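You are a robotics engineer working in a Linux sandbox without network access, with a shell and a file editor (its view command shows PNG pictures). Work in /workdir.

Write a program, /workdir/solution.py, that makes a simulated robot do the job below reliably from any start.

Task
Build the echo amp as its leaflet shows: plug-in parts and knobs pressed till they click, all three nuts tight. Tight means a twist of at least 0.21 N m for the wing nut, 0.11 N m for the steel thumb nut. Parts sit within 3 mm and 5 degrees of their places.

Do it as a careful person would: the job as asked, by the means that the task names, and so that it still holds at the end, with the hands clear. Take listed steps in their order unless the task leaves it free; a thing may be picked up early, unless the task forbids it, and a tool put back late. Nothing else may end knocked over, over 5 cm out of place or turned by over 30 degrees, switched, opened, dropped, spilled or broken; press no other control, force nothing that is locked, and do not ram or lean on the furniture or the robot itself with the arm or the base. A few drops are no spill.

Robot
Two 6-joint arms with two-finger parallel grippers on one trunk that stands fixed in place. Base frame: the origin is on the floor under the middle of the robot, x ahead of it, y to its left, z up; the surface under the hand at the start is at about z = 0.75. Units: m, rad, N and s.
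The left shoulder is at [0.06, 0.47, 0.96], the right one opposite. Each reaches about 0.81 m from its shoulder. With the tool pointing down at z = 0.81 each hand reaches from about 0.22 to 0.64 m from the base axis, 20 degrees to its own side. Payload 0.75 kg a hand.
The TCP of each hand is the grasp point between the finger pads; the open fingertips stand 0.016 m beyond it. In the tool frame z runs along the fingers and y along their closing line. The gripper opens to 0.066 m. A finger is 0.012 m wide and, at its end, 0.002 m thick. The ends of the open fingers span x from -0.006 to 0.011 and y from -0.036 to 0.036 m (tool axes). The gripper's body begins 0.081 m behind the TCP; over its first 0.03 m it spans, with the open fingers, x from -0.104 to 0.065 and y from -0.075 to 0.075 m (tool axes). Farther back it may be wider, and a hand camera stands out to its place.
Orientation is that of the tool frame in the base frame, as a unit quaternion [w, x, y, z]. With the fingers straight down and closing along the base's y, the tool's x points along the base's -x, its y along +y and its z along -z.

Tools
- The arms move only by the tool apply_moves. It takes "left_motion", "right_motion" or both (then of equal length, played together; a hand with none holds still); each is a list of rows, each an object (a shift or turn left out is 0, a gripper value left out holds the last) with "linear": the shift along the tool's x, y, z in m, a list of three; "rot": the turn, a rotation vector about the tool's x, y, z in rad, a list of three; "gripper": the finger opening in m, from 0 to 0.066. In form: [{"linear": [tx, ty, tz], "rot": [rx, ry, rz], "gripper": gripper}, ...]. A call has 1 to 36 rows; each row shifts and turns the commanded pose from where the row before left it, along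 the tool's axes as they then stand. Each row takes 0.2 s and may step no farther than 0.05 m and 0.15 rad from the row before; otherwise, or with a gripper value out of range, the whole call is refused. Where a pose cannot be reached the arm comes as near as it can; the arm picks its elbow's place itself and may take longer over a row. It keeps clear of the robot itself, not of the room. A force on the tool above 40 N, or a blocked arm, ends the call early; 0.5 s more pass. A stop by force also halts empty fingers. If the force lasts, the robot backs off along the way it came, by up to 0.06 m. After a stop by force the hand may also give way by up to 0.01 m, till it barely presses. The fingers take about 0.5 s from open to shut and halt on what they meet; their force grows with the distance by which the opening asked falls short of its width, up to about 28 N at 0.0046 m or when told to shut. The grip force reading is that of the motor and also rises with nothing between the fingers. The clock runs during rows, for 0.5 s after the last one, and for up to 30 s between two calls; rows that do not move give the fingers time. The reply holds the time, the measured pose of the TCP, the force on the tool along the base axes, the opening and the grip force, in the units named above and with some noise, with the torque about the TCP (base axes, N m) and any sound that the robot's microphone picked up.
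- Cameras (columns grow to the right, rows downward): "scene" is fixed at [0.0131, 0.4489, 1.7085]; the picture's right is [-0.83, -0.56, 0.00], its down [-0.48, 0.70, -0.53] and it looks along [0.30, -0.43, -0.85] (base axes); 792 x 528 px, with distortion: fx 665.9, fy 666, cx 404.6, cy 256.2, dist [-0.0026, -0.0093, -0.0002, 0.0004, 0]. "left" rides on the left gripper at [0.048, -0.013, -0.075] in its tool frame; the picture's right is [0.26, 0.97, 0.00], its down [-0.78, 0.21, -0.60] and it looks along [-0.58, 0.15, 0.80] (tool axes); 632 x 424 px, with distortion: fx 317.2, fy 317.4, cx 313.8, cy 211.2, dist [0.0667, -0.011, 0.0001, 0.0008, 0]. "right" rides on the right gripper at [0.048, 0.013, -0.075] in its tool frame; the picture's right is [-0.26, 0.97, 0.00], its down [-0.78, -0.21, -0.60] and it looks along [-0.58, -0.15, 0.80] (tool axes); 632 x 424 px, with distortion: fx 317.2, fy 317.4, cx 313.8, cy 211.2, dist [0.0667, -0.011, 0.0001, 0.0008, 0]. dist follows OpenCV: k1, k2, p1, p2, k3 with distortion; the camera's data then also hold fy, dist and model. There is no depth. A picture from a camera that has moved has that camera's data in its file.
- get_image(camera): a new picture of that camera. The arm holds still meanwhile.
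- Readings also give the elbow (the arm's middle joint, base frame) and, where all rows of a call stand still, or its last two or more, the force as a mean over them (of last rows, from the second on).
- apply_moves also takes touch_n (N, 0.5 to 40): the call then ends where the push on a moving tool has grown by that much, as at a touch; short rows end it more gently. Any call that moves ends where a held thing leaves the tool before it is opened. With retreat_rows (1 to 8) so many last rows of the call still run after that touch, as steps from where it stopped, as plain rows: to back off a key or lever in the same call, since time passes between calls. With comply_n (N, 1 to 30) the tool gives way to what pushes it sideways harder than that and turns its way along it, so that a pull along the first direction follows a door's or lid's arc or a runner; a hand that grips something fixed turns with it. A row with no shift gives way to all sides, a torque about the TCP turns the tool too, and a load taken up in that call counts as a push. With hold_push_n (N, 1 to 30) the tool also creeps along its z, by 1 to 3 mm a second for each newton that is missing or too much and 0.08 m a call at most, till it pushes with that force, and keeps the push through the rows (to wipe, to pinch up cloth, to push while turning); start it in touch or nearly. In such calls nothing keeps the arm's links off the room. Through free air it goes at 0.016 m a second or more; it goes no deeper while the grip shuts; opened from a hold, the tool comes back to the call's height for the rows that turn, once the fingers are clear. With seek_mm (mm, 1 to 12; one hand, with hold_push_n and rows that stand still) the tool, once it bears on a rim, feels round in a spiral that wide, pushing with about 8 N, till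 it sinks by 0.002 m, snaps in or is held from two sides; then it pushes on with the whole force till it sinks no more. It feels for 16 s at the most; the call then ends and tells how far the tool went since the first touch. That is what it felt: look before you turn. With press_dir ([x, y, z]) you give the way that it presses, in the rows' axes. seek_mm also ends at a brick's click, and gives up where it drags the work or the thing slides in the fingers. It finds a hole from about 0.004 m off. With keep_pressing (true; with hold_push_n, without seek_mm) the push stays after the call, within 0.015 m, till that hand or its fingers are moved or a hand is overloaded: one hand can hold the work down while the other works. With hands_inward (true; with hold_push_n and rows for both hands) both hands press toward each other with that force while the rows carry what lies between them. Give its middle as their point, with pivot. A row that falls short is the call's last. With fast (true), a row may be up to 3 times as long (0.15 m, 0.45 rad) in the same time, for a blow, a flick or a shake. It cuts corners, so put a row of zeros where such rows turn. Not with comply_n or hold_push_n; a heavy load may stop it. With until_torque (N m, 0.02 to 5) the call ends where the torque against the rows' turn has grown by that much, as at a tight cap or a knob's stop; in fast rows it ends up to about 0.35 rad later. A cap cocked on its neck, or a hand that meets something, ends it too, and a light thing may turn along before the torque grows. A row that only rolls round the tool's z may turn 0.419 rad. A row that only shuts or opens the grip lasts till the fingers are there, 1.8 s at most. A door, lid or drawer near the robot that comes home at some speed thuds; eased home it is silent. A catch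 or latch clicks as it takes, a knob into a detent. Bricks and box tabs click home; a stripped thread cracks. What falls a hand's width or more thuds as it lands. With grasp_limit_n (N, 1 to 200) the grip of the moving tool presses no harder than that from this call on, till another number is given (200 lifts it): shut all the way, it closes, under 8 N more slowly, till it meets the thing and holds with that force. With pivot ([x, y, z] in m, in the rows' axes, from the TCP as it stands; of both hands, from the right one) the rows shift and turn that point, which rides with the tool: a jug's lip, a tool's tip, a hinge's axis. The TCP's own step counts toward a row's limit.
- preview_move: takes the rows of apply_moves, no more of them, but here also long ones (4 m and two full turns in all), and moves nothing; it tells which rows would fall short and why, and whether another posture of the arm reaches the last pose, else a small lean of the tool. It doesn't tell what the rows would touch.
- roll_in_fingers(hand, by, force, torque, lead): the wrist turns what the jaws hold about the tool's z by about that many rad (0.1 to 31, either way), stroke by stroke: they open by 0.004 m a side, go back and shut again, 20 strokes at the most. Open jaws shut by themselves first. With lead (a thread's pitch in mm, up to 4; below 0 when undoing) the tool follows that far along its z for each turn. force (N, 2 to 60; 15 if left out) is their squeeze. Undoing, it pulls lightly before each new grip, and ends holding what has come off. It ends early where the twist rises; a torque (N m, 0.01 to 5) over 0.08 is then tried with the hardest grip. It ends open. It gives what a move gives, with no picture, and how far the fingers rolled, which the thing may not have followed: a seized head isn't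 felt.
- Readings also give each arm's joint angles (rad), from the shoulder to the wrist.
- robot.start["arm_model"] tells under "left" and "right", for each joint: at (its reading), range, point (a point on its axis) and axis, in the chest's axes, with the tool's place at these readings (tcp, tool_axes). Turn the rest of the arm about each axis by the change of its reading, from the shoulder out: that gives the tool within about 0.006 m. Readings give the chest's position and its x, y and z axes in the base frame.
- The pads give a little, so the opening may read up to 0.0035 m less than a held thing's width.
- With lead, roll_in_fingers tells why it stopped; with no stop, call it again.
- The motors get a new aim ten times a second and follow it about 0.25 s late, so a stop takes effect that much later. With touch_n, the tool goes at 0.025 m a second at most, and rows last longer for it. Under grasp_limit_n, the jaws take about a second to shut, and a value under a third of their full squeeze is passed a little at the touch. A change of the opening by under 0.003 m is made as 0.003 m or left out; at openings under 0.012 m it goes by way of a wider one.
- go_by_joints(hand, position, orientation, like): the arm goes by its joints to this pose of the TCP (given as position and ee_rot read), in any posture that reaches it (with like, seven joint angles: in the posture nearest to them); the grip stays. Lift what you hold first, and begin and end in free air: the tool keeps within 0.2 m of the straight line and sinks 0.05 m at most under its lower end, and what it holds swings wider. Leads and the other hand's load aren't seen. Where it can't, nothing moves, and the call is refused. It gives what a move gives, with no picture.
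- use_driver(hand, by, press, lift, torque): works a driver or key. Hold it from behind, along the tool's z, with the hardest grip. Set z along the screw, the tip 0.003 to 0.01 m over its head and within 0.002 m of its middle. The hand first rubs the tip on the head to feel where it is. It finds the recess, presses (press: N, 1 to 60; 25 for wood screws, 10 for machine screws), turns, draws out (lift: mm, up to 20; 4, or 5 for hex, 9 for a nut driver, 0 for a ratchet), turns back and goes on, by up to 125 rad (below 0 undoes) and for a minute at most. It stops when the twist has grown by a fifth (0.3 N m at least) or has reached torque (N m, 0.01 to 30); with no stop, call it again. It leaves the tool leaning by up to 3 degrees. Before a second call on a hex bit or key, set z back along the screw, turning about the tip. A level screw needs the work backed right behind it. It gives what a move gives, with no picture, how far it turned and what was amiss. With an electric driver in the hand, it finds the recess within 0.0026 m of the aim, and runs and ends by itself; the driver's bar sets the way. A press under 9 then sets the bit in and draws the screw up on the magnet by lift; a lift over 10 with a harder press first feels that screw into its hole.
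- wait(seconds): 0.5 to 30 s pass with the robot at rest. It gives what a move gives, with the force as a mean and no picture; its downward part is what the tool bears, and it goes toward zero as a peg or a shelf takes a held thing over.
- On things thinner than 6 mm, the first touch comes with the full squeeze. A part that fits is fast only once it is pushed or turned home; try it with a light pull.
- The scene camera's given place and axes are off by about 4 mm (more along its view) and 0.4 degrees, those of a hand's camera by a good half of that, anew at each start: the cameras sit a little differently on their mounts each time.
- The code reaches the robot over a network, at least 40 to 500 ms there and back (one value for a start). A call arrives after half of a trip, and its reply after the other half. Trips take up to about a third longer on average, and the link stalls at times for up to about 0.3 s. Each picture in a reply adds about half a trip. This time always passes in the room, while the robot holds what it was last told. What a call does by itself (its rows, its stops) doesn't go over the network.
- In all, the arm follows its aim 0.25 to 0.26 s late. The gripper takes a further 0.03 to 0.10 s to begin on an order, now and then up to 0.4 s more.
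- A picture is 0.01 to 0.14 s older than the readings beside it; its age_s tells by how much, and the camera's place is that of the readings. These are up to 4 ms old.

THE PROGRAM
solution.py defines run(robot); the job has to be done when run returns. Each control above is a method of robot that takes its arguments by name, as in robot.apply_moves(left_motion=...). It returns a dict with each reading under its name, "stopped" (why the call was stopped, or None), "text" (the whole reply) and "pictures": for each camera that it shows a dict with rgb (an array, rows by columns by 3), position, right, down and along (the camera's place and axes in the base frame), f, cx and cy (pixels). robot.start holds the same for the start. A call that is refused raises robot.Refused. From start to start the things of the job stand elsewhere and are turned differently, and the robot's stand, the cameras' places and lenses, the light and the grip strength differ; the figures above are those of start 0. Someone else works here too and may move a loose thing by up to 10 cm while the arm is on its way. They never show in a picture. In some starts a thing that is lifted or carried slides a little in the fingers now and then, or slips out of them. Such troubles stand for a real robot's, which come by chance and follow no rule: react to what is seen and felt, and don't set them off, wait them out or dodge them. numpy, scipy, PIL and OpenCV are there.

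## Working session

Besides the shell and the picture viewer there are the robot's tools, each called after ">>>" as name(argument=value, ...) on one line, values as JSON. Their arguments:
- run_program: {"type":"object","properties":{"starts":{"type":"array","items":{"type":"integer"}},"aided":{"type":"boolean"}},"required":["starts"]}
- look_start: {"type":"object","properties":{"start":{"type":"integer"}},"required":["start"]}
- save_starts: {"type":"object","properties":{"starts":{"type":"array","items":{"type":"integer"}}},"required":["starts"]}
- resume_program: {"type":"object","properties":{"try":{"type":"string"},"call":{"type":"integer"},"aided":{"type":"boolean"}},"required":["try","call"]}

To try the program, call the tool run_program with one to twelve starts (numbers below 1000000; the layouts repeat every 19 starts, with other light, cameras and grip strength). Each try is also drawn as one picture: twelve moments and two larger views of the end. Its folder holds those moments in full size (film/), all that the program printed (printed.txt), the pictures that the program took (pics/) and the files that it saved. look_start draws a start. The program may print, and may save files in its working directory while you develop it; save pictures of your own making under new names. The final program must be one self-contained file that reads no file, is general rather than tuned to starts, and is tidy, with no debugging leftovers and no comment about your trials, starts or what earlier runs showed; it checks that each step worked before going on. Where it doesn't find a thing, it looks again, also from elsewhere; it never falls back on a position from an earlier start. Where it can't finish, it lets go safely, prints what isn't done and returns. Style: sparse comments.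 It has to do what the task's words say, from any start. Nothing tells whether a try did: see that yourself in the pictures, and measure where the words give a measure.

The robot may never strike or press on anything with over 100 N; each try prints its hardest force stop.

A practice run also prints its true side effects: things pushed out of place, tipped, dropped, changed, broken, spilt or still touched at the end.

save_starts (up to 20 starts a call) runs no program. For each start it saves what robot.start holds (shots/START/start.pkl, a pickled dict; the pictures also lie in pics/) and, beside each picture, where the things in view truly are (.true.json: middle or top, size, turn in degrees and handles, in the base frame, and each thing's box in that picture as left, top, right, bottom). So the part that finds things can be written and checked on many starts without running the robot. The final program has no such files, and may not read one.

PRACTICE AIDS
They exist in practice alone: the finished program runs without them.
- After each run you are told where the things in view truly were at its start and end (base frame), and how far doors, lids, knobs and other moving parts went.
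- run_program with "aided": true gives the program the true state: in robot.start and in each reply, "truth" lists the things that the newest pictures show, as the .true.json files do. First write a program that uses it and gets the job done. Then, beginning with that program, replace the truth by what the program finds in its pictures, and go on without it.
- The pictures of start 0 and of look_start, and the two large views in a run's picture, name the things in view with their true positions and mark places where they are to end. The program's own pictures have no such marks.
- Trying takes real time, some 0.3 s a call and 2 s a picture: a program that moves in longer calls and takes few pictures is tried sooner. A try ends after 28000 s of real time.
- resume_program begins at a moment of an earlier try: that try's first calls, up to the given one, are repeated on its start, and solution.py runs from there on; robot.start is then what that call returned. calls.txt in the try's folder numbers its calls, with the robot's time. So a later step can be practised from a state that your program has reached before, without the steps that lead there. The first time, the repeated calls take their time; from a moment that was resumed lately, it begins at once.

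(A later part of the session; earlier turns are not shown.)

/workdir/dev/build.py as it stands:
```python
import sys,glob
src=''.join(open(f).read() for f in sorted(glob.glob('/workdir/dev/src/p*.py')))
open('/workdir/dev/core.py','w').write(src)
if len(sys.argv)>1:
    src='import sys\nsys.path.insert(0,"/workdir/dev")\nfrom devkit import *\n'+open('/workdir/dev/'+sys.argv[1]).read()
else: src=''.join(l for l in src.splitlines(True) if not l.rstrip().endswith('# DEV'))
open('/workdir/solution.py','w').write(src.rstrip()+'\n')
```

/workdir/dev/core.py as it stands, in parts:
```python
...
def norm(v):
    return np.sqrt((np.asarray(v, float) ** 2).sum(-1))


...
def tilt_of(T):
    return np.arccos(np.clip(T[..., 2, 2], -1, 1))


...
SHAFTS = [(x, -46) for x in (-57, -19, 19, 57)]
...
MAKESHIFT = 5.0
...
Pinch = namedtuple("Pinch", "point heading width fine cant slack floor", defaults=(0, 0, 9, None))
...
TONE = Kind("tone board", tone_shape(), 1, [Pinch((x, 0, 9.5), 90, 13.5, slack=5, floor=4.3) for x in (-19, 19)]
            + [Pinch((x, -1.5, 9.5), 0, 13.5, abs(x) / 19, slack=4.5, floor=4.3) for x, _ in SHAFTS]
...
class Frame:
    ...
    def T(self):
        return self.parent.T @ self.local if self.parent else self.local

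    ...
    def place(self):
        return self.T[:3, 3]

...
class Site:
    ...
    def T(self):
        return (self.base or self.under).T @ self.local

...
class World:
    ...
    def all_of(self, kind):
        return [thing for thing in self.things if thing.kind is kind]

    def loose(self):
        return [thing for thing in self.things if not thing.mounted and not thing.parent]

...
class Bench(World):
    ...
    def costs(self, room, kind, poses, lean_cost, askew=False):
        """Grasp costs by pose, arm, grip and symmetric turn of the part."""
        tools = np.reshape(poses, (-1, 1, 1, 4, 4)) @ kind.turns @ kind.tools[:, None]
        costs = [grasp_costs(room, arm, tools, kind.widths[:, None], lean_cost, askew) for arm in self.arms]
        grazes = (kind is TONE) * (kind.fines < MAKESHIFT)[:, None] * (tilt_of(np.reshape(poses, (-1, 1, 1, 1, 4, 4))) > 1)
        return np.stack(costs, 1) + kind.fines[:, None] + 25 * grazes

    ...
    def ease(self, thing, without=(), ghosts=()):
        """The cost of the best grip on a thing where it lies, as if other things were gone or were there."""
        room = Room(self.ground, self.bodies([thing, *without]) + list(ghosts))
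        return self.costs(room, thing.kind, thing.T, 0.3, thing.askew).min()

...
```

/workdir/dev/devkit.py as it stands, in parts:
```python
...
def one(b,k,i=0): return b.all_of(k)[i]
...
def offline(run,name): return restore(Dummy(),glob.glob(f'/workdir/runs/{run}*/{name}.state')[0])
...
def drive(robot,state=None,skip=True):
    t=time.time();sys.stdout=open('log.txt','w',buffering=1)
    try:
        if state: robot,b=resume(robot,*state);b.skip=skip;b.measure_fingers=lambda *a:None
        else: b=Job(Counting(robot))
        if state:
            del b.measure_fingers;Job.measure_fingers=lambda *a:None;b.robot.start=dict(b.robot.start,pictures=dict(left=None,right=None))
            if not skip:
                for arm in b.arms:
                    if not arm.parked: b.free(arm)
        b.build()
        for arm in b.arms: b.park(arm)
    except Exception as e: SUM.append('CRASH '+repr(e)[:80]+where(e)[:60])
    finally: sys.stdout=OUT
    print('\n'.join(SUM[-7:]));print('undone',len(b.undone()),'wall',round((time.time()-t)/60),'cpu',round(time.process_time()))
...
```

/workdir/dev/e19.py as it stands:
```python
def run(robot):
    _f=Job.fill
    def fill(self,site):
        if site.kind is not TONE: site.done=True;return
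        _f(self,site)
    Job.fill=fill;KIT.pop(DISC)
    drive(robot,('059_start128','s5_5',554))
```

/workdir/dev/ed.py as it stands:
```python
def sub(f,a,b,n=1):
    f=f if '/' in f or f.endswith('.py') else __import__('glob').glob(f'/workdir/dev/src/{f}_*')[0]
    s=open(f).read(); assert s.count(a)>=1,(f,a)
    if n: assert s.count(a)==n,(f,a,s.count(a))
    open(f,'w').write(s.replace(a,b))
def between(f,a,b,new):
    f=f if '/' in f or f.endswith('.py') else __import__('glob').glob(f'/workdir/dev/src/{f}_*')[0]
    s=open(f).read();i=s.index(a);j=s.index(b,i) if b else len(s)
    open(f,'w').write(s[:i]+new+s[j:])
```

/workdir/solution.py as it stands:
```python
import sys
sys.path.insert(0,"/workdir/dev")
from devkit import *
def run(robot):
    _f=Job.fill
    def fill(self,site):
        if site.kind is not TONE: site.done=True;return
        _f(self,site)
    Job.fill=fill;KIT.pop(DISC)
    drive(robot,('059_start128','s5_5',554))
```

```bash
cd /workdir/dev; cat src/p2_parts.py
```

```text
# ---------------------------------------------------------------- the kit

# Colours are red, green, blue and the finish: 1 mirrors its surroundings, -1 is rounded and shows no creases.
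BENCH = (215, 202, 172, 0)
BLACK = (45, 44, 44, 0)
SLATE = (66, 66, 70, 0)
WHITE = (235, 230, 222, 0)
STEEL = (175, 175, 172, 1)
PLATE = (150, 155, 160, 1)
SILVER = (190, 192, 190, 1)
BORE = (75, 70, 55, 0)
BRASS = (190, 140, 45, 0)
COPPER = (190, 95, 35, -1)
GREEN = (52, 105, 67, 0)
POT = (55, 125, 92, 0)
BLUE = (60, 110, 210, 0)
NAVY = (52, 66, 125, 0)
RED = (205, 60, 52, 0)
BROWN = (185, 125, 60, 0)
ORANGE = (250, 160, 60, 0)
YELLOW = (225, 200, 50, 0)

POST = (-62, 30)
STUDS = [(-88, -16), (88, -16)]
SHAFTS = [(x, -46) for x in (-57, -19, 19, 57)]
SOCKETS = {"sink": (2, 18, 44.6, 18.6, BLACK), "relay": (41, 14, 19.6, 23.5, BLACK),
           "blue": (-12, -10, 11.5, 30.5, BLUE), "red": (14, -10, 11.5, 30.5, RED),
           "fuse": (39, -10, 23.6, 9.7, WHITE)}
CAP_SOCKETS = [(-40, 13), (-40, -11)]


def chassis_shape():
    s = Shape(3.0)
    s.box(0, 0, 207, 138.6, 6.6, 7, PLATE)
    s.frame(0, 0, 200, 132, 2.4, 7, 13.1, PLATE)
    s.step = 1.5
    for i, j in itertools.product((-1, 0, 1), (-1, 1)):
        s.drum(34 + 53 * i, 30 + 22 * j, 4, 7, 17.1, WHITE)
    for i in (-1, 1):
        s.drum(34 + 53 * i, 8, 1.85, 17.1, 21.5, WHITE, rims=())
        s.drum(71 * i, -40, 1.85, 30, 34, WHITE, rims=())
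    for i in (-1, 0, 1):
        s.box(71 * i, -46, 7.9, 23.9, 7, 30, WHITE)
    for x, y in STUDS:
        s.drum(x, y, 3.8, 7, 59.6, BRASS)
        s.drum(x, y, 2.45, 59.6, 72, STEEL, rims=())
    s.drum(*POST, 8.05, 7, 25, BLACK, rims=(0,))
    s.drum(*POST, 4.5, 25, 31, BLACK, rims=(), sides=False)
    s.drum(*POST, 2.85, 31, 53, STEEL, rims=())
    return s.done()


def main_shape():
    s = Shape(2.0)
    s.box(0, 0, 116, 55.8, 0, 1.6, GREEN)
    for i in (-1, 1):
        s.spot(53 * i, -22, 2.2, 1.6, SILVER)
    for x, y in CAP_SOCKETS:
        s.drum(x, y, 10.55, 1.6, 6.25, BLACK, bore=8.25)
    for x, y, width, depth, colour in SOCKETS.values():
        s.frame(x, y, width, depth, 1.95, 1.6, 6.25, colour)
    return s.done()


def tone_shape():
    s = Shape(2.0)
    s.box(0, 0, 152, 26, 0, 1.6, BROWN)
    for i in (-1, 1):
        s.spot(71 * i, 6, 2.25, 1.6, SILVER)
    for x, _ in SHAFTS:
        s.box(x, 0, 13.5, 13.5, 1.6, 11.4, POT)
        s.drum(x, 0, 3, 11.4, 45, STEEL)
    s.box(0, 9.4, 14, 5, 1.6, 7.6, WHITE)
    return s.done()


def hood_shape():
    s = Shape(2.0)
    s.box(0, 0, 205, 137.2, 0, 54, NAVY)
    s.step = 1.5
    for x, y in SHAFTS:
        s.spot(x, y, 4.7, 54, (12, 12, 14, 1))
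    for x, y in STUDS:
        s.spot(x, y, 3.55, 54, (12, 12, 14, 1))
    for i in (-1, 1):
        s.drum(42 * i, 6, 4.6, 54, 76, STEEL, rims=(0,))
    s.box(0, 6, 84, 9.2, 79.5, 88.5, STEEL, False)
    return s.done()


def ring_shape():
    s = Shape(2.0)
    s.drum(0, 0, 28, 7, 18, YELLOW)
    s.drum(0, 0, 27.9, 7.1, 21, COPPER, rims=(), sides=False)
    s.drum(0, 0, 27.1, 2.6, 24.2, COPPER, rims=(1,), sides=False)
    s.drum(0, 0, 21, 0, 26, COPPER, rims=(), sides=False)
    return s.done()


def disc_shape():
    s = Shape(1.5)
    s.drum(0, 0, 23, 0, 2, STEEL, rims=(1,), sides=False)
    s.drum(0, 0, 8, 2, 8.7, STEEL)
    s.spot(0, 0, 3.45, 8.7, BORE)
    return s.done()


def wing_shape():
    s = Shape(1.2)
    s.drum(0, 0, 6.5, 0, 9, STEEL)
    s.spot(0, 0, 3.2, 9, BORE)
    for i in (-1, 1):
        s.box(11 * i, 0, 10, 2.4, 3, 13, STEEL)
    return s.done()


def nut_shape():
    s = Shape(1.2)
    s.drum(0, 0, 6.95, 0, 10, STEEL)
    s.spot(0, 0, 2.8, 10, BORE)
    return s.done()


def knob_shape():
    s = Shape(1.2)
    s.drum(0, 0, 9.5, 0, 14.8, BLACK)
    s.drum(0, 0, 8.6, 14.8, 16, BLACK, rims=(), sides=False)
    s.spot(0, 0, 7.55, 16, SILVER)
    return s.done()


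def cap_shape():
    s = Shape(1.2)
    s.drum(0, 0, 7.9, 0.4, 25.3, NAVY)
    s.drum(0, 0, 6.9, 0, 25.95, NAVY, rims=(), sides=False)
    s.spot(0, 0, 6.0, 26, SILVER)
    return s.done()


def relay_shape():
    s = Shape(1.2)
    s.box(0, 0, 15, 18.8, 0, 16.8, ORANGE)
    return s.done()


def fuse_shape():
    s = Shape(1.2)
    s.box(0, 0, 18.8, 4.8, 0, 17, YELLOW)
    for i in (-1, 1):
        s.box(5 * i, 0, 3.2, 1.7, 17, 17.05, SILVER)
    return s.done()


def sink_shape():
    s = Shape(2.0)
    s.box(0, 0, 40, 2.9, 0, 32, STEEL)
    for x in np.linspace(-19.4, 19.4, 9):
        s.box(x, 0, 1.26, 14, 0, 32, STEEL)
    return s.done()


def module_shape(colour, chip):
    s = Shape(1.2)
    s.box(0, 0, 7.2, 25.4, 0, 7.7, BLACK)
    s.box(0, 0, 1.6, 26, 7.7, 30.5, colour)
    s.box(0, 0, 5.4, 12, 15, 26, chip)
    return s.done()


def rack_shape():
    s = Shape(2.0)
    s.box(0, 0, 46, 46, -4, 0, SLATE)
    s.frame(0, 0, 15, 34, 3, 0, 4, SLATE)
    return s.done()


# A finger's cross sections from its tip back: z, x from and to, and its inner and outer face.
FINGER = [(16, -1.3, 7.5, 0, 2), (-15, -12.5, 15, 3, 15.1), (-45, -26, 29, 3, 27), (-78, -26, 29, 0, 30)]


def finger_shape(side, margin):
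    s = Shape(1.5)
    rings = [[(x, side * u, z + margin) for x in (x0 - margin, x1 + margin) for u in (inner, outer + margin)]
             for z, x0, x1, inner, outer in FINGER]
    for near, far in zip(rings, rings[1:]):
        s.wedge(near + far, BLACK)
    for k in (0, 3):
        s.line(rings[0][k], rings[1][k])
    s.line(rings[0][0], rings[0][2])
    return s.done()


TIP = 16.0
PINCH = np.array([3.0, 0.0, 11.0])
DOWN = np.diag([-1.0, 1.0, -1.0])
YAWS = spin(np.arange(24) * np.pi / 12)
MAKESHIFT = 5.0
LEANS = (0, 8, -8, 16, -16, 24, -24, 32, -32, 40, -40, 48, -48)


Pinch = namedtuple("Pinch", "point heading width fine cant slack floor", defaults=(0, 0, 9, None))
Grip = namedtuple("Grip", "T width fine slack")


class Kind:
    """A sort of part.

    It stands on a perch or, if it lies, may lie on its side; falls are the axes and angles by which it can end up tipped.
    Let go at the teeter angle, it rights itself. The badge holds silver points of its top, and plain points.
    """

    def __init__(self, name, shape, turns, pinches, lies=False, falls=(), teeter=0, weight=0, ahead=3, perch=0, badge=None):
        self.name, self.shape, self.lies, self.weight = name, shape, lies, weight
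        self.ahead, self.perch, self.badge = ahead, perch, badge
        self.turns, self.flip = spin(np.arange(turns) * 2 * np.pi / turns), self.tipped(X, 180)
        self.rests = [np.eye(4)] + [self.tipped(*fall) for fall in [(X, 90)] * lies + list(falls)]
        self.teeters = [self.tipped(X, angle) for angle in (-teeter, teeter) if teeter]
        self.usual = raised(self.poses(self.rests[:1 + lies]), perch)
        self.grips = []
        for pinch in pinches:
            self.add(self.rests[0], pinch, (0, 180)[:1 + turns % 2], LEANS[:9 if lies else None])
            if len(self.rests) > 1 and turns > 1 and pinch.fine < MAKESHIFT:
                self.add(self.flip, pinch, (0,), LEANS[:5])
            for rest in self.rests[1:]:
                if tilt_of(rest) < 2.5 and abs((rest @ spin(pinch.heading * DEG))[Z, X]) < 0.1:
                    self.add(rest, pinch)
        if lies:
            width, _, length = shape.high - shape.low
            self.add(self.rests[1], Pinch(shape.middle, 90, length, 1), leans=LEANS[:1 if turns > 2 else None])
            for heading in np.arctan2(length, width) / DEG * np.array([-1, 1]):
                self.add(self.rests[1], Pinch(shape.middle, heading, np.hypot(width, length), MAKESHIFT))
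        self.tools, self.widths, self.fines, _ = (np.array(column) for column in zip(*self.grips))

    def tipped(self, axis, angle):
        R = about(axis, angle * DEG)
        return pose(-(np.vstack(self.shape.hulls) @ R[Z]).min() * UP, R)

    def add(self, rest, pinch, flips=(0, 180), leans=LEANS):
        """Adds grips whose fingertips stay above the part's floor and the table."""
        outline = [(-2, 0, TIP), (8, 0, TIP), (-7, 0, 1), (11, 0, 1)]
        for flip, lean in itertools.product(flips, leans):
            R = about(Z, (pinch.heading + flip - 90) * DEG) @ DOWN @ about(X, pinch.cant * DEG) @ about(Y, lean * DEG)
            from_below = R[:, Z] @ rest[:3, Z] > 0.1
            point = apply(self.flip, pinch.point) if from_below else pinch.point
            T = pose(apply(rest, point) - R @ (self.ahead, 0, PINCH[Z]), R)
            if pinch.floor and from_below:
                continue
            if pinch.floor:
                T = shifted(T, max(pinch.floor - apply(inverse(rest) @ T, outline)[:, Z].min(), 0) * rest[:3, Z])
            T = raised(T, max(0.8 - self.perch * (rest is self.rests[0]) - apply(T, outline)[:, Z].min(), 0))
            self.grips.append(Grip(inverse(rest) @ T, pinch.width, pinch.fine, pinch.slack))

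    def poses(self, rests):
        """The distinct ways to turn the part in these rests, with its middle over the origin."""
        poses = np.concatenate([YAWS[:24 // len(self.turns) if abs(rest[Z, Z]) > 0.9 else 24] @ rest for rest in rests])
        return shifted(poses, poses[:, :3, :3] @ self.shape.middle * (-1, -1, 0))

    def resting(self, T):
        """The nearest pose in which the part rests."""
        rest = max(self.rests, key=lambda rest: rest[Z, :3] @ T[Z, :3])
        level = TABLE_Z + self.perch * (rest is self.rests[0] and T[Z, 3] > TABLE_Z + self.perch / 2 - 1)
        rest = spin(yaw_of(T @ inverse(rest))) @ rest
        return shifted(rest, (*(apply(T, self.shape.middle) - apply(rest, self.shape.middle))[:2], level))


CHASSIS = Kind("chassis", chassis_shape(), 1, [Pinch((0, -46, 22), 0, 8), Pinch((0, -46, 22), 90, 24, 1.5)])
RING = Kind("ring transformer", ring_shape(), 24, [Pinch((0, 0, 13), 0, 56)], falls=[(X, 90)], teeter=34, weight=2.0)
DISC = Kind("clamp disc", disc_shape(), 24, [Pinch((0, 0, 7.8), 0, 16)])
WING = Kind("wing nut", wing_shape(), 2, [Pinch((0, 0, 8), 90, 13), Pinch((0, 0, 9), 0, 32, 2)]
            + [Pinch((0, 0, 8), 90 + off, 13.5, MAKESHIFT + (off / 30) ** 2) for off in (-42, -25, 25, 42)],
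            falls=[(X, 90)], ahead=1.0)
TONE = Kind("tone board", tone_shape(), 1, [Pinch((x, 0, 9.5), 90, 13.5, slack=5, floor=4.3) for x in (-19, 19)]
            + [Pinch((x, -1.5, 9.5), 0, 13.5, abs(x) / 19, slack=4.5, floor=4.3) for x, _ in SHAFTS]
            + [Pinch((x, 0, 22), 0, 6, MAKESHIFT, floor=15) for x in (-19, 19)],
            falls=[(X, -103), (X, 103)], teeter=39, perch=1.0)
MAIN = Kind("main board", main_shape(), 1, [Pinch((14, 0, 2.5), 90, 56), Pinch((14, 0.5, 6), 90, 54, 1.5, floor=1.4),
                                            Pinch((-12, -0.5, 7.6), 0, 11.5, 3, slack=5, floor=2.3)]
            + [Pinch((14, 0, -0.4), 90, 56, 0.5, cant) for cant in (-8, 8)], perch=11.0)
CAP = Kind("capacitor", cap_shape(), 24, [Pinch((0, 0, 17), 0, 16)], lies=True,
           badge=([(x, y, 26) for x in (-2, 2) for y in (-2, 2)], [(x, 7, z) for x in (-3, 3) for z in (6, 20)]))
RELAY = Kind("relay", relay_shape(), 2, [Pinch((0, 0, 12), 0, 15), Pinch((0, 0, 12), 90, 19)]
             + [Pinch((0, 0, 10), heading, 24, MAKESHIFT) for heading in (-51, 51)], falls=[(X, 90), (Y, 90)])
FUSE = Kind("fuse", fuse_shape(), 2, [Pinch((0, 0, 12), 0, 19), Pinch((0, 0, 12), 90, 5)], lies=True,
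            badge=([(x, 0, 17) for x in (-5.6, -4.4, 4.4, 5.6)], [(x, 0, 17) for x in (-1.5, -0.5, 0.5, 1.5)]))
SINK = Kind("heat sink", sink_shape(), 2, [Pinch((0, 0, 21), 0, 40), Pinch((0, 0, 24), 90, 14)], lies=True)
MODULE_PINCHES = [Pinch((0, 0, 22), 0, 5), Pinch((0, 0, 24), 90, 24)]
BLUE_MODULE = Kind("blue module", module_shape(BLUE, BLACK), 2, MODULE_PINCHES, falls=[(Y, 92)], perch=4.0)
RED_MODULE = Kind("red module", module_shape(RED, SILVER), 2, MODULE_PINCHES, falls=[(Y, 92)], perch=4.0)
RACK = rack_shape()
HOOD = Kind("hood", hood_shape(), 1, [Pinch((0, 6, 83), 90, 9)], weight=2.5)
NUT = Kind("thumb nut", nut_shape(), 24, [Pinch((0, 0, 6.5), 0, 14)], falls=[(X, 90)], ahead=1.0)
KNOB = Kind("knob", knob_shape(), 24, [Pinch((0, 0, 9), 0, 19)], falls=[(X, 90), (X, 180)],
            badge=([(x, y, 16) for x in (-3, 3) for y in (-3, 3)], [(x, 8.5, z) for x in (-4, 4) for z in (4, 11)]))
# In the order in which they are looked for.
KIT = {HOOD: 1, MAIN: 1, TONE: 1, RING: 1, SINK: 1, DISC: 1, BLUE_MODULE: 1, RED_MODULE: 1, RELAY: 1, CAP: 2, FUSE: 1,
       KNOB: 4, WING: 1, NUT: 2}
```

```bash
cd /workdir/dev; cat > t40.py <<'E'
from devkit import *
b=offline('059_start128','s5_5')
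t=one(b,TONE);print(t.T.round(2),t.askew)
room=b.room([t])
c=b.costs(room,TONE,t.T,0.3,t.askew)[0]
for a in range(2):
  for g in np.argsort(c[a].min(-1))[:6]: print(a,g,TONE.widths[g],TONE.fines[g],c[a,g].round(1))
print(set(TONE.widths))
for w in set(TONE.widths):
    m=TONE.widths==w;print(w,c[:,m].min())
for o in b.loose(): print(o.name,o.place.round())
E
python3 t40.py; ls ../runs/062_start128/pics
```

```text
[[ -0.04  -0.25  -0.97 356.78]
 [ -1.     0.01   0.04 -45.94]
 [ -0.     0.97  -0.25 762.82]
 [  0.     0.     0.     1.  ]] False
0 96 13.5 3.0 [28.1]
0 90 13.5 3.0 [28.1]
0 91 13.5 3.0 [28.4]
0 97 13.5 3.0 [28.4]
0 92 13.5 3.0 [28.8]
0 98 13.5 3.0 [28.8]
1 240 13.5 3.0 [28.1]
1 246 13.5 3.0 [28.1]
1 96 13.5 3.0 [28.1]
1 90 13.5 3.0 [28.1]
1 247 13.5 3.0 [28.4]
1 91 13.5 3.0 [28.4]
{13.5, 6.0}
13.5 28.102548917618652
6.0 inf
hood [528. 377. 750.]
main board [572. -76. 761.]
heat sink [ 576. -184.  757.]
blue module [416. -42. 754.]
red module [418. -87. 754.]
relay [560. 104. 750.]
capacitor [ 495. -183.  758.]
fuse [ 446. -276.  753.]
knob [396. 542. 750.]
knob [603. 551. 751.]
knob [651. 418. 750.]
knob [355. 578. 750.]
wing nut [326. 319. 749.]
thumb nut [ 441. -337.  750.]
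thumb nut [556.  51. 750.]
tone board [357. -46. 763.]
capacitor [333. -43. 758.]
608_left.json
608_left.png
611_left.json
611_left.png
631_left.json
631_left.png
633_left.json
633_left.png
635_left.json
635_left.png
638_left.json
638_left.png
640_left.json
640_left.png
642_left.json
642_left.png
644_left.json
644_left.png
646_left.json
646_left.png
648_left.json
648_left.png
650_left.json
650_left.png
652_left.json
652_left.png
654_left.json
654_left.png
656_left.json
656_left.png
658_left.json
658_left.png
661_right.json
661_right.png
663_right.json
663_right.png
665_right.json
665_right.png
667_right.json
667_right.png
669_right.json
669_right.png
671_right.json
671_right.png
673_right.json
673_right.png
675_right.json
675_right.png
678_right.json
678_right.png
680_right.json
680_right.png
682_right.json
682_right.png
684_right.json
684_right.png
686_right.json
686_right.png
688_right.json
688_right.png
```

```bash
cd /workdir/dev; cat >> t40.py <<'E'
cap=min(b.all_of(CAP),key=lambda c:norm(c.place-t.place))
print(cap.T.round(2))
print('ease',b.ease(t),b.ease(t,[cap]),b.ease(cap))
room=b.room([t,cap]);c=b.costs(room,TONE,t.T,0.3,t.askew)[0]
for w in set(TONE.widths):
    m=TONE.widths==w;print(w,c[:,m].min(),m.sum())
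for g in np.nonzero(TONE.widths==6)[0]:
    P=t.T@TONE.tools[g]
    if tilt_of(P)>150*DEG: print(g,round(180-tilt_of(P)/DEG),P[:3,3].round(1),P[:3,1].round(2),c[:,g,0])
E
python3 t40.py | tail -32; cat src/p6_room.py
```

```text
red module [418. -87. 754.]
relay [560. 104. 750.]
capacitor [ 495. -183.  758.]
fuse [ 446. -276.  753.]
knob [396. 542. 750.]
knob [603. 551. 751.]
knob [651. 418. 750.]
knob [355. 578. 750.]
wing nut [326. 319. 749.]
thumb nut [ 441. -337.  750.]
thumb nut [556.  51. 750.]
tone board [357. -46. 763.]
capacitor [333. -43. 758.]
[[ -0.29   0.    -0.96 333.27]
 [ -0.96  -0.     0.29 -43.46]
 [ -0.     1.     0.   757.83]
 [  0.     0.     0.     1.  ]]
ease 28.102548917618652 5.102548917618651 inf
13.5 26.102548917618652 252
6.0 5.102548917618651 100
290 9 [329.8 -25.8 767.3] [-0.04 -1.   -0.  ] [5.1 5.1]
291 17 [329.7 -25.8 766.9] [-0.04 -1.   -0.  ] [5.35 5.35]
292 25 [328.9 -25.8 766.1] [-0.04 -1.   -0.  ] [5.75 5.75]
296 9 [333.7 -26.  767.8] [0.04 1.   0.  ] [5.1 5.1]
297 17 [333.5 -26.  768.2] [0.04 1.   0.  ] [5.35 5.35]
298 25 [333.4 -26.  768.4] [0.04 1.   0.  ] [5.75 5.75]
340 9 [328.2 -63.8 767.2] [-0.04 -1.   -0.  ] [5.77 5.1 ]
341 17 [328.1 -63.8 766.8] [-0.04 -1.   -0.  ] [5.63 5.35]
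342 25 [327.3 -63.7 766. ] [-0.04 -1.   -0.  ] [inf inf]
346 9 [332.2 -63.9 767.7] [0.04 1.   0.  ] [5.86 5.1 ]
347 17 [331.9 -63.9 768.1] [0.04 1.   0.  ] [5.67 5.35]
348 25 [331.8 -63.9 768.3] [0.04 1.   0.  ] [5.91 5.75]
# ---------------------------------------------------------------- room to move

def skin(near, far, pace):
    """Points on the sides of a frustum between two rectangles (z, x from, x to, y from, y to)."""
    points = []
    for z, x0, x1, y0, y1 in np.linspace(near, far, int(abs(far[0] - near[0]) / pace) + 2):
        points += [(x, y, z) for x in np.linspace(x0, x1, int((x1 - x0) / pace) + 2) for y in (y0, y1)]
        points += [(x, y, z) for y in np.linspace(y0, y1, int((y1 - y0) / pace) + 2)[1:-1] for x in (x0, x1)]
    return np.array(points)


def block(x0, x1, y0, y1, z0, z1, pace=11):
    axes = [np.linspace(a, b, int((b - a) / pace) + 2) for a, b in ((x0, x1), (y0, y1))]
    return np.r_[[(x, y, z1) for x in axes[0] for y in axes[1]], skin((z0, x0, x1, y0, y1), (z1, x0, x1, y0, y1), 22)]


TIP_POINTS = skin((16, -3, 9, 0, 2.3), (-15, -13, 16, 0, 15.5), 3.5)
SHANK_POINTS = np.r_[skin(FINGER[1], FINGER[2], 7), skin(FINGER[2], FINGER[3], 12)]
BODY_POINTS = np.r_[block(-20, 32, -75, 75, -110, -78), block(40, 66, -27, 27, -95, -68),
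                    block(-104, -60, -22, 22, -135, -88), block(-40, 40, -40, 40, -230, -110, 40)]
BODY_CORNERS = BODY_POINTS[ConvexHull(BODY_POINTS).vertices]
TRUNK_X = 150
TIGHT, EASY, WIDE = (1, 3, 7), (4, 8, 14), (14, 14, 22)


class Room:
    """A height map of the table and what stands on it, also grown sideways by some margins."""

    CORNER, SIZE = np.array([100, -900]), (850, 1700)

    def __init__(self, ground, bodies):
        self.maps = {0: ground.copy()}
        self.maps[0][:TRUNK_X - self.CORNER[X]] = 1100
        for shape, T in bodies:
            for hull in shape.hulls:
                self.stamp(self.maps[0], apply(T, hull))
        grown = self.maps[0]
        for margin in range(1, max(WIDE) + 1):
            grown = cv2.dilate(grown, cv2.getStructuringElement(cv2.MORPH_CROSS if margin % 2 == 0 else cv2.MORPH_RECT, (3, 3)))
            if margin in TIGHT + EASY + WIDE:
                self.maps[margin] = grown

    @classmethod
    def stamp(cls, heights, points):
        cells = np.clip((points[:, :2] - cls.CORNER).round().astype(np.int32), 0, np.array(cls.SIZE) - 1)
        low, high = cells.min(0), cells.max(0) + 1
        mask = np.zeros(high - low, np.uint8)
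        cv2.fillConvexPoly(mask, cv2.convexHull(np.ascontiguousarray((cells - low)[:, ::-1])), 1)
        patch = heights[low[0]:high[0], low[1]:high[1]]
        np.maximum(patch, mask * np.float32(points[:, Z].max()), out=patch)

    @classmethod
    def cells(cls, points):
        return tuple(np.clip((points[..., k] - cls.CORNER[k] + 0.5).astype(np.int32), 0, cls.SIZE[k] - 1) for k in (X, Y))

    def above(self, poses, points, margin):
        """For each pose, how far the lowest of its points stays above the map."""
        batches = (placed(np.float32(poses[k:k + 200]), np.float32(points)) for k in range(0, len(poses), 200))
        return np.concatenate([(batch[..., Z] - self.maps[margin][self.cells(batch)]).min(1) for batch in batches])

    def clearance(self, poses, opening, margins):
        """For each tool pose, how far the hand could still sink."""
        least = self.above(poses, BODY_POINTS, margins[2]) - margins[2]
        for side in (-1, 1):
            fingers = shifted(poses, side * np.reshape(opening, (-1, 1)) / 2 * poses[:, :3, Y])
            for points, margin, spare in ((TIP_POINTS, margins[0], -1.5), (SHANK_POINTS, margins[1], margins[1])):
                least = np.minimum(least, self.above(fingers, points * (1, side, 1), margin) - spare)
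        return least

    def free_radius(self, points):
        """How far these points are from the nearest thing or table edge."""
        radii = cv2.distanceTransform((self.maps[0] == TABLE_Z).astype(np.uint8), cv2.DIST_L2, 3)
        return radii[self.cells(points)]

    def opening(self, T, grip):
        """The widest handy opening for a grip with the tool at T."""
        for slack, margins in ((9, EASY), (7, EASY), (5, EASY), (5, TIGHT), (4, TIGHT), (3, TIGHT)):
            opening = opening_for(grip.width, min(slack, grip.slack))
            if self.clearance(T[None], opening, margins)[0] >= 0:
                break
        return opening


def opening_for(width, slack):
    return np.minimum(66.0, width + 2 * slack)


def grasp_costs(room, arm, poses, widths, lean_cost, askew=False):
    """How awkward each tool pose is for this arm; infinite where it is out of reach or room."""
    shape, poses = poses.shape[:-2], poses.reshape(-1, 4, 4)
    widths, lean = np.broadcast_to(widths, shape).ravel(), np.pi - tilt_of(poses)
    cost = np.full(len(poses), np.inf)
    cant = np.maximum(np.abs(poses[:, Z, Y]) - 0.15, 0)
    left = np.nonzero((lean < 56 * DEG) & (cant <= 0.45 * askew))[0]
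    left = left[(poses[left, X, :3] @ BODY_CORNERS.T).min(1) + poses[left, X, 3] > TRUNK_X + 25]
    spare = np.minimum(arm.spare_reach(poses[left]), arm.spare_reach(raised(poses[left], 40)) + 2)
    left, spare = left[spare > 14], spare[spare > 14]
    cost[left] = lean_cost * (lean[left] / (16 * DEG)) ** 2 + 2 * np.maximum(1 - spare / 50, 0) ** 2 + 20 * cant[left]
    for slack, margins, fine in ((7, EASY, 1.0), (4, EASY, 2.0), (3, TIGHT, np.inf)):
        if len(left):
            left = left[room.clearance(poses[left], opening_for(widths[left], slack), margins) < 0]
            cost[left] += fine
    return cost.reshape(shape)


def hoisted(arm, T, height, drawn_in):
    """T lifted to a height and drawn toward the shoulder as far as the reach asks, or farther."""
    T = raised(T, max(height - T[Z, 3], 0))
    wrist = apply(T, (0, 0, -HAND_LENGTH)) - arm.shoulder
    most = np.sqrt(max((STRETCH - 22) ** 2 - wrist[Z] ** 2, 1)) - drawn_in
    return shifted(T, -np.r_[unit(wrist[:2]), 0] * max(norm(wrist[:2]) - most, 0))


def route(room, arm, goal, opening, cargo):
    """Joint angles that lead to the goal over everything; cargo holds points of what the hand carries."""
    start, best = arm.T, (-np.inf, None)
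    ways = itertools.product((825, 855, 890, 930, 980, 1040), (0, 60, 130, 200), (0, 60, 130, 200))
    for height, first_in, last_in in sorted(ways, key=lambda way: way[0] + (way[1] + way[2]) / 4):
        A, B = hoisted(arm, start, height, first_in), hoisted(arm, goal, height, last_in)
        if min(arm.spare_reach(A), arm.spare_reach(B)) < -10:
            continue
        a, b = arm.joints(A), arm.joints(B)
        path = arm.line(start, A) + list(np.linspace(a, b, int(np.abs(b - a).max() / 0.04) + 2)) + arm.line(B, goal)
        poses = shifted(chain(np.array(path) + arm.bend(a))[0], arm.shoulder)
        away = np.minimum(*(np.maximum(norm((poses - end)[:, :2, 3]), 100 * norm((poses - end)[:, :3, :3]).max(1))
                            for end in (start, goal)))
        off_table = len(cargo) and poses[:, X, 3].min() < min(start[X, 3], goal[X, 3], TABLE_EDGE + 20) - 8
        spare = -5.0 if off_table else np.inf
        for chosen, margins, rise in ((away > 20, WIDE, 22), ((away > 6) & (away <= 20), EASY, 8)):
            if chosen.any() and spare > best[0]:
                spare = min(spare, room.clearance(poses[chosen], opening, margins).min() - rise)
                if len(cargo):
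                    spare = min(spare, room.above(poses[chosen], cargo, margins[1]).min() - rise)
        if spare > best[0]:
            best = spare, arm.line(start, A, 40) + [a, b] + arm.line(B, goal, 40)
        if spare > 0:
            break
    if best[0] < -15:
        raise Failed("no free way for the arm")
    return best[1]
```

```bash
cd /workdir/dev; cat > _p.py <<'E'
from ed import *
sub('p2',"[Pinch((x, 0, 22), 0, 6, MAKESHIFT, floor=15) for x in (-19, 19)]","[Pinch((x, 0, 22), 0, 6, MAKESHIFT + (x / 30) ** 2, floor=15) for x, _ in SHAFTS]")
E
python3 _p.py; sed -i 's/b.robot.start=dict(b.robot.start,pictures=dict(left=None,right=None))/b.robot.start=dict(b.robot.start,pictures=dict(left=None,right=None));Job.keep=lambda *a:None/' devkit.py; python3 build.py e19.py; python3 t40.py | grep -E "ease|^6.0"
```

```text
6.0 8.712548917618651
ease 8.712548917618651 5.503660028729762 inf
6.0 5.503660028729762 200
```

>>> resume_program(try="059_start128", call=554, aided=true)

```text
start 128: the program ran to its end; ended at 1194 s after 124 calls; force stops 0; side effects: none; picture: runs/063_start128/film.png
truly, at the start (base frame, m): amplifier chassis middle [0.418, 0.112, 0.786], turned 174.0 degrees; ring transformer middle [0.398, 0.256, 0.763], turned 147.0 degrees; clamp disc middle [0.379, 0.436, 0.754], turned -127.0 degrees; main board middle [0.573, -0.077, 0.764], turned -85.0 degrees; tone board middle [0.578, -0.334, 0.772], turned 173.0 degrees; amplifier hood middle [0.53, 0.376, 0.795], turned -93.0 degrees; wing nut middle [0.327, 0.318, 0.757], turned 43.0 degrees; capacitor middle [0.495, -0.197, 0.758], turned -7.0 degrees; capacitor middle [0.334, -0.04, 0.758], turned -130.0 degrees; heat sink middle [0.583, -0.2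, 0.757], turned 21.0 degrees; relay middle [0.561, 0.103, 0.758], turned -9.0 degrees; blue player module middle [0.418, -0.043, 0.769], turned -87.0 degrees; red radio module middle [0.42, -0.088, 0.769], turned -87.0 degrees; flat fuse middle [0.455, -0.276, 0.753], turned 99.0 degrees; steel thumb nut middle [0.557, 0.05, 0.755], turned 179.0 degrees; steel thumb nut middle [0.443, -0.338, 0.755], turned 119.0 degrees
truly, at the end (base frame, m): amplifier chassis middle [0.407, 0.13, 0.786], turned 175.0 degrees; ring transformer middle [0.466, 0.093, 0.77], turned -159.0 degrees; clamp disc middle [0.4, 0.141, 0.761], turned -76.0 degrees; main board middle [0.573, -0.077, 0.764], turned -85.0 degrees; tone board middle [0.411, 0.175, 0.802], turned 175.0 degrees; amplifier hood middle [0.53, 0.376, 0.795], turned -93.0 degrees; wing nut middle [0.327, 0.318, 0.757], turned 43.0 degrees; capacitor middle [0.495, -0.197, 0.758], turned -7.0 degrees; capacitor middle [0.322, -0.041, 0.758], turned -107.0 degrees; heat sink middle [0.583, -0.2, 0.757], turned 21.0 degrees; blue player module middle [0.418, -0.043, 0.769], turned -87.0 degrees; red radio module middle [0.42, -0.088, 0.769], turned -87.0 degrees; flat fuse middle [0.455, -0.276, 0.753], turned 99.0 degrees; steel thumb nut middle [0.557, 0.05, 0.755], turned 179.0 degrees; steel thumb nut middle [0.443, -0.338, 0.755], turned 119.0 degrees; amplifier knob middle [0.398, 0.541, 0.758], turned 1.0 degrees
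#578 v3 s5 the tone board did not stay as it was set down [lose:1604 < set_down:1980 < lift:2138 < ]
undone 0 wall 2 cpu 36
```

```bash
cd /workdir/dev; cat ../runs/063_start128/log.txt | cut -c1-220 | head -60
```

```text
SAVED s5_0 call 554 t 964.9
===== 5 tone board
PLAN tone board left grip 298 6.0 tilt 25 at [357. -46. 763.] stop (array([373., 282., 758.]), 39) cost 28.4 1.3s
  v0 l|tone  0.71/116 1.0 1.3
  v1 l|tone  0.77/128 0.3 0.8
  v2 l|tone  NO 0.38/67 0.0 0.0

FAIL Failed('the tone board did not stay as it was set down') lose:1604 < set_down:1980 < lift:2138 < fetch:2146 < insert:2208 < fill:2396
SAVED f1 call 578 t 1004.5
Setback: the tone board did not stay as it was set down.
|tone 1.36* 1.17a 1.16a 1.15a 1.06a 0.92a 0.92a 0.79 0.78 0.77 0.77 0.72a 0.71a 0.14SAVED s5_1 call 642 t 1129.2
===== 5 tone board
PLAN tone board left grip 0 13.5 tilt 0 at [372. 282. 750.] stop None cost 0.0 0.0s
  v3 l|chass 0.90/523 0.2 0.0
   tight tone board [ 0.6 -0.2 -0.3]
  v4 l|tone  0.80/137 0.9 0.6
  v5 l|chass 0.83/186 0.1 0.0|tone  0.78/144 0.1 0.0
  v6 l|chass 0.97/165 0.2 0.0|tone  0.79/146 0.1 0.0
   enter 0 1 [ 0.25 11.04] [0.57 3.93] [0. 0. 0.] [ 1.6 -1.1  3.5]
   press 3 [ 0.8 -1.  10.9] -0.5 
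   seat [0.93 0.06]
  v7 l|chass 0.87/274 0.2 0.1|tone  0.91/399 0.3 0.1
   left True [0.36 0.06]
```

```bash
cd /workdir/dev; python3 build.py e16.py; cat /workdir/solution.py
```

```text
import sys
sys.path.insert(0,"/workdir/dev")
from devkit import *
def run(robot): drive(robot)
```

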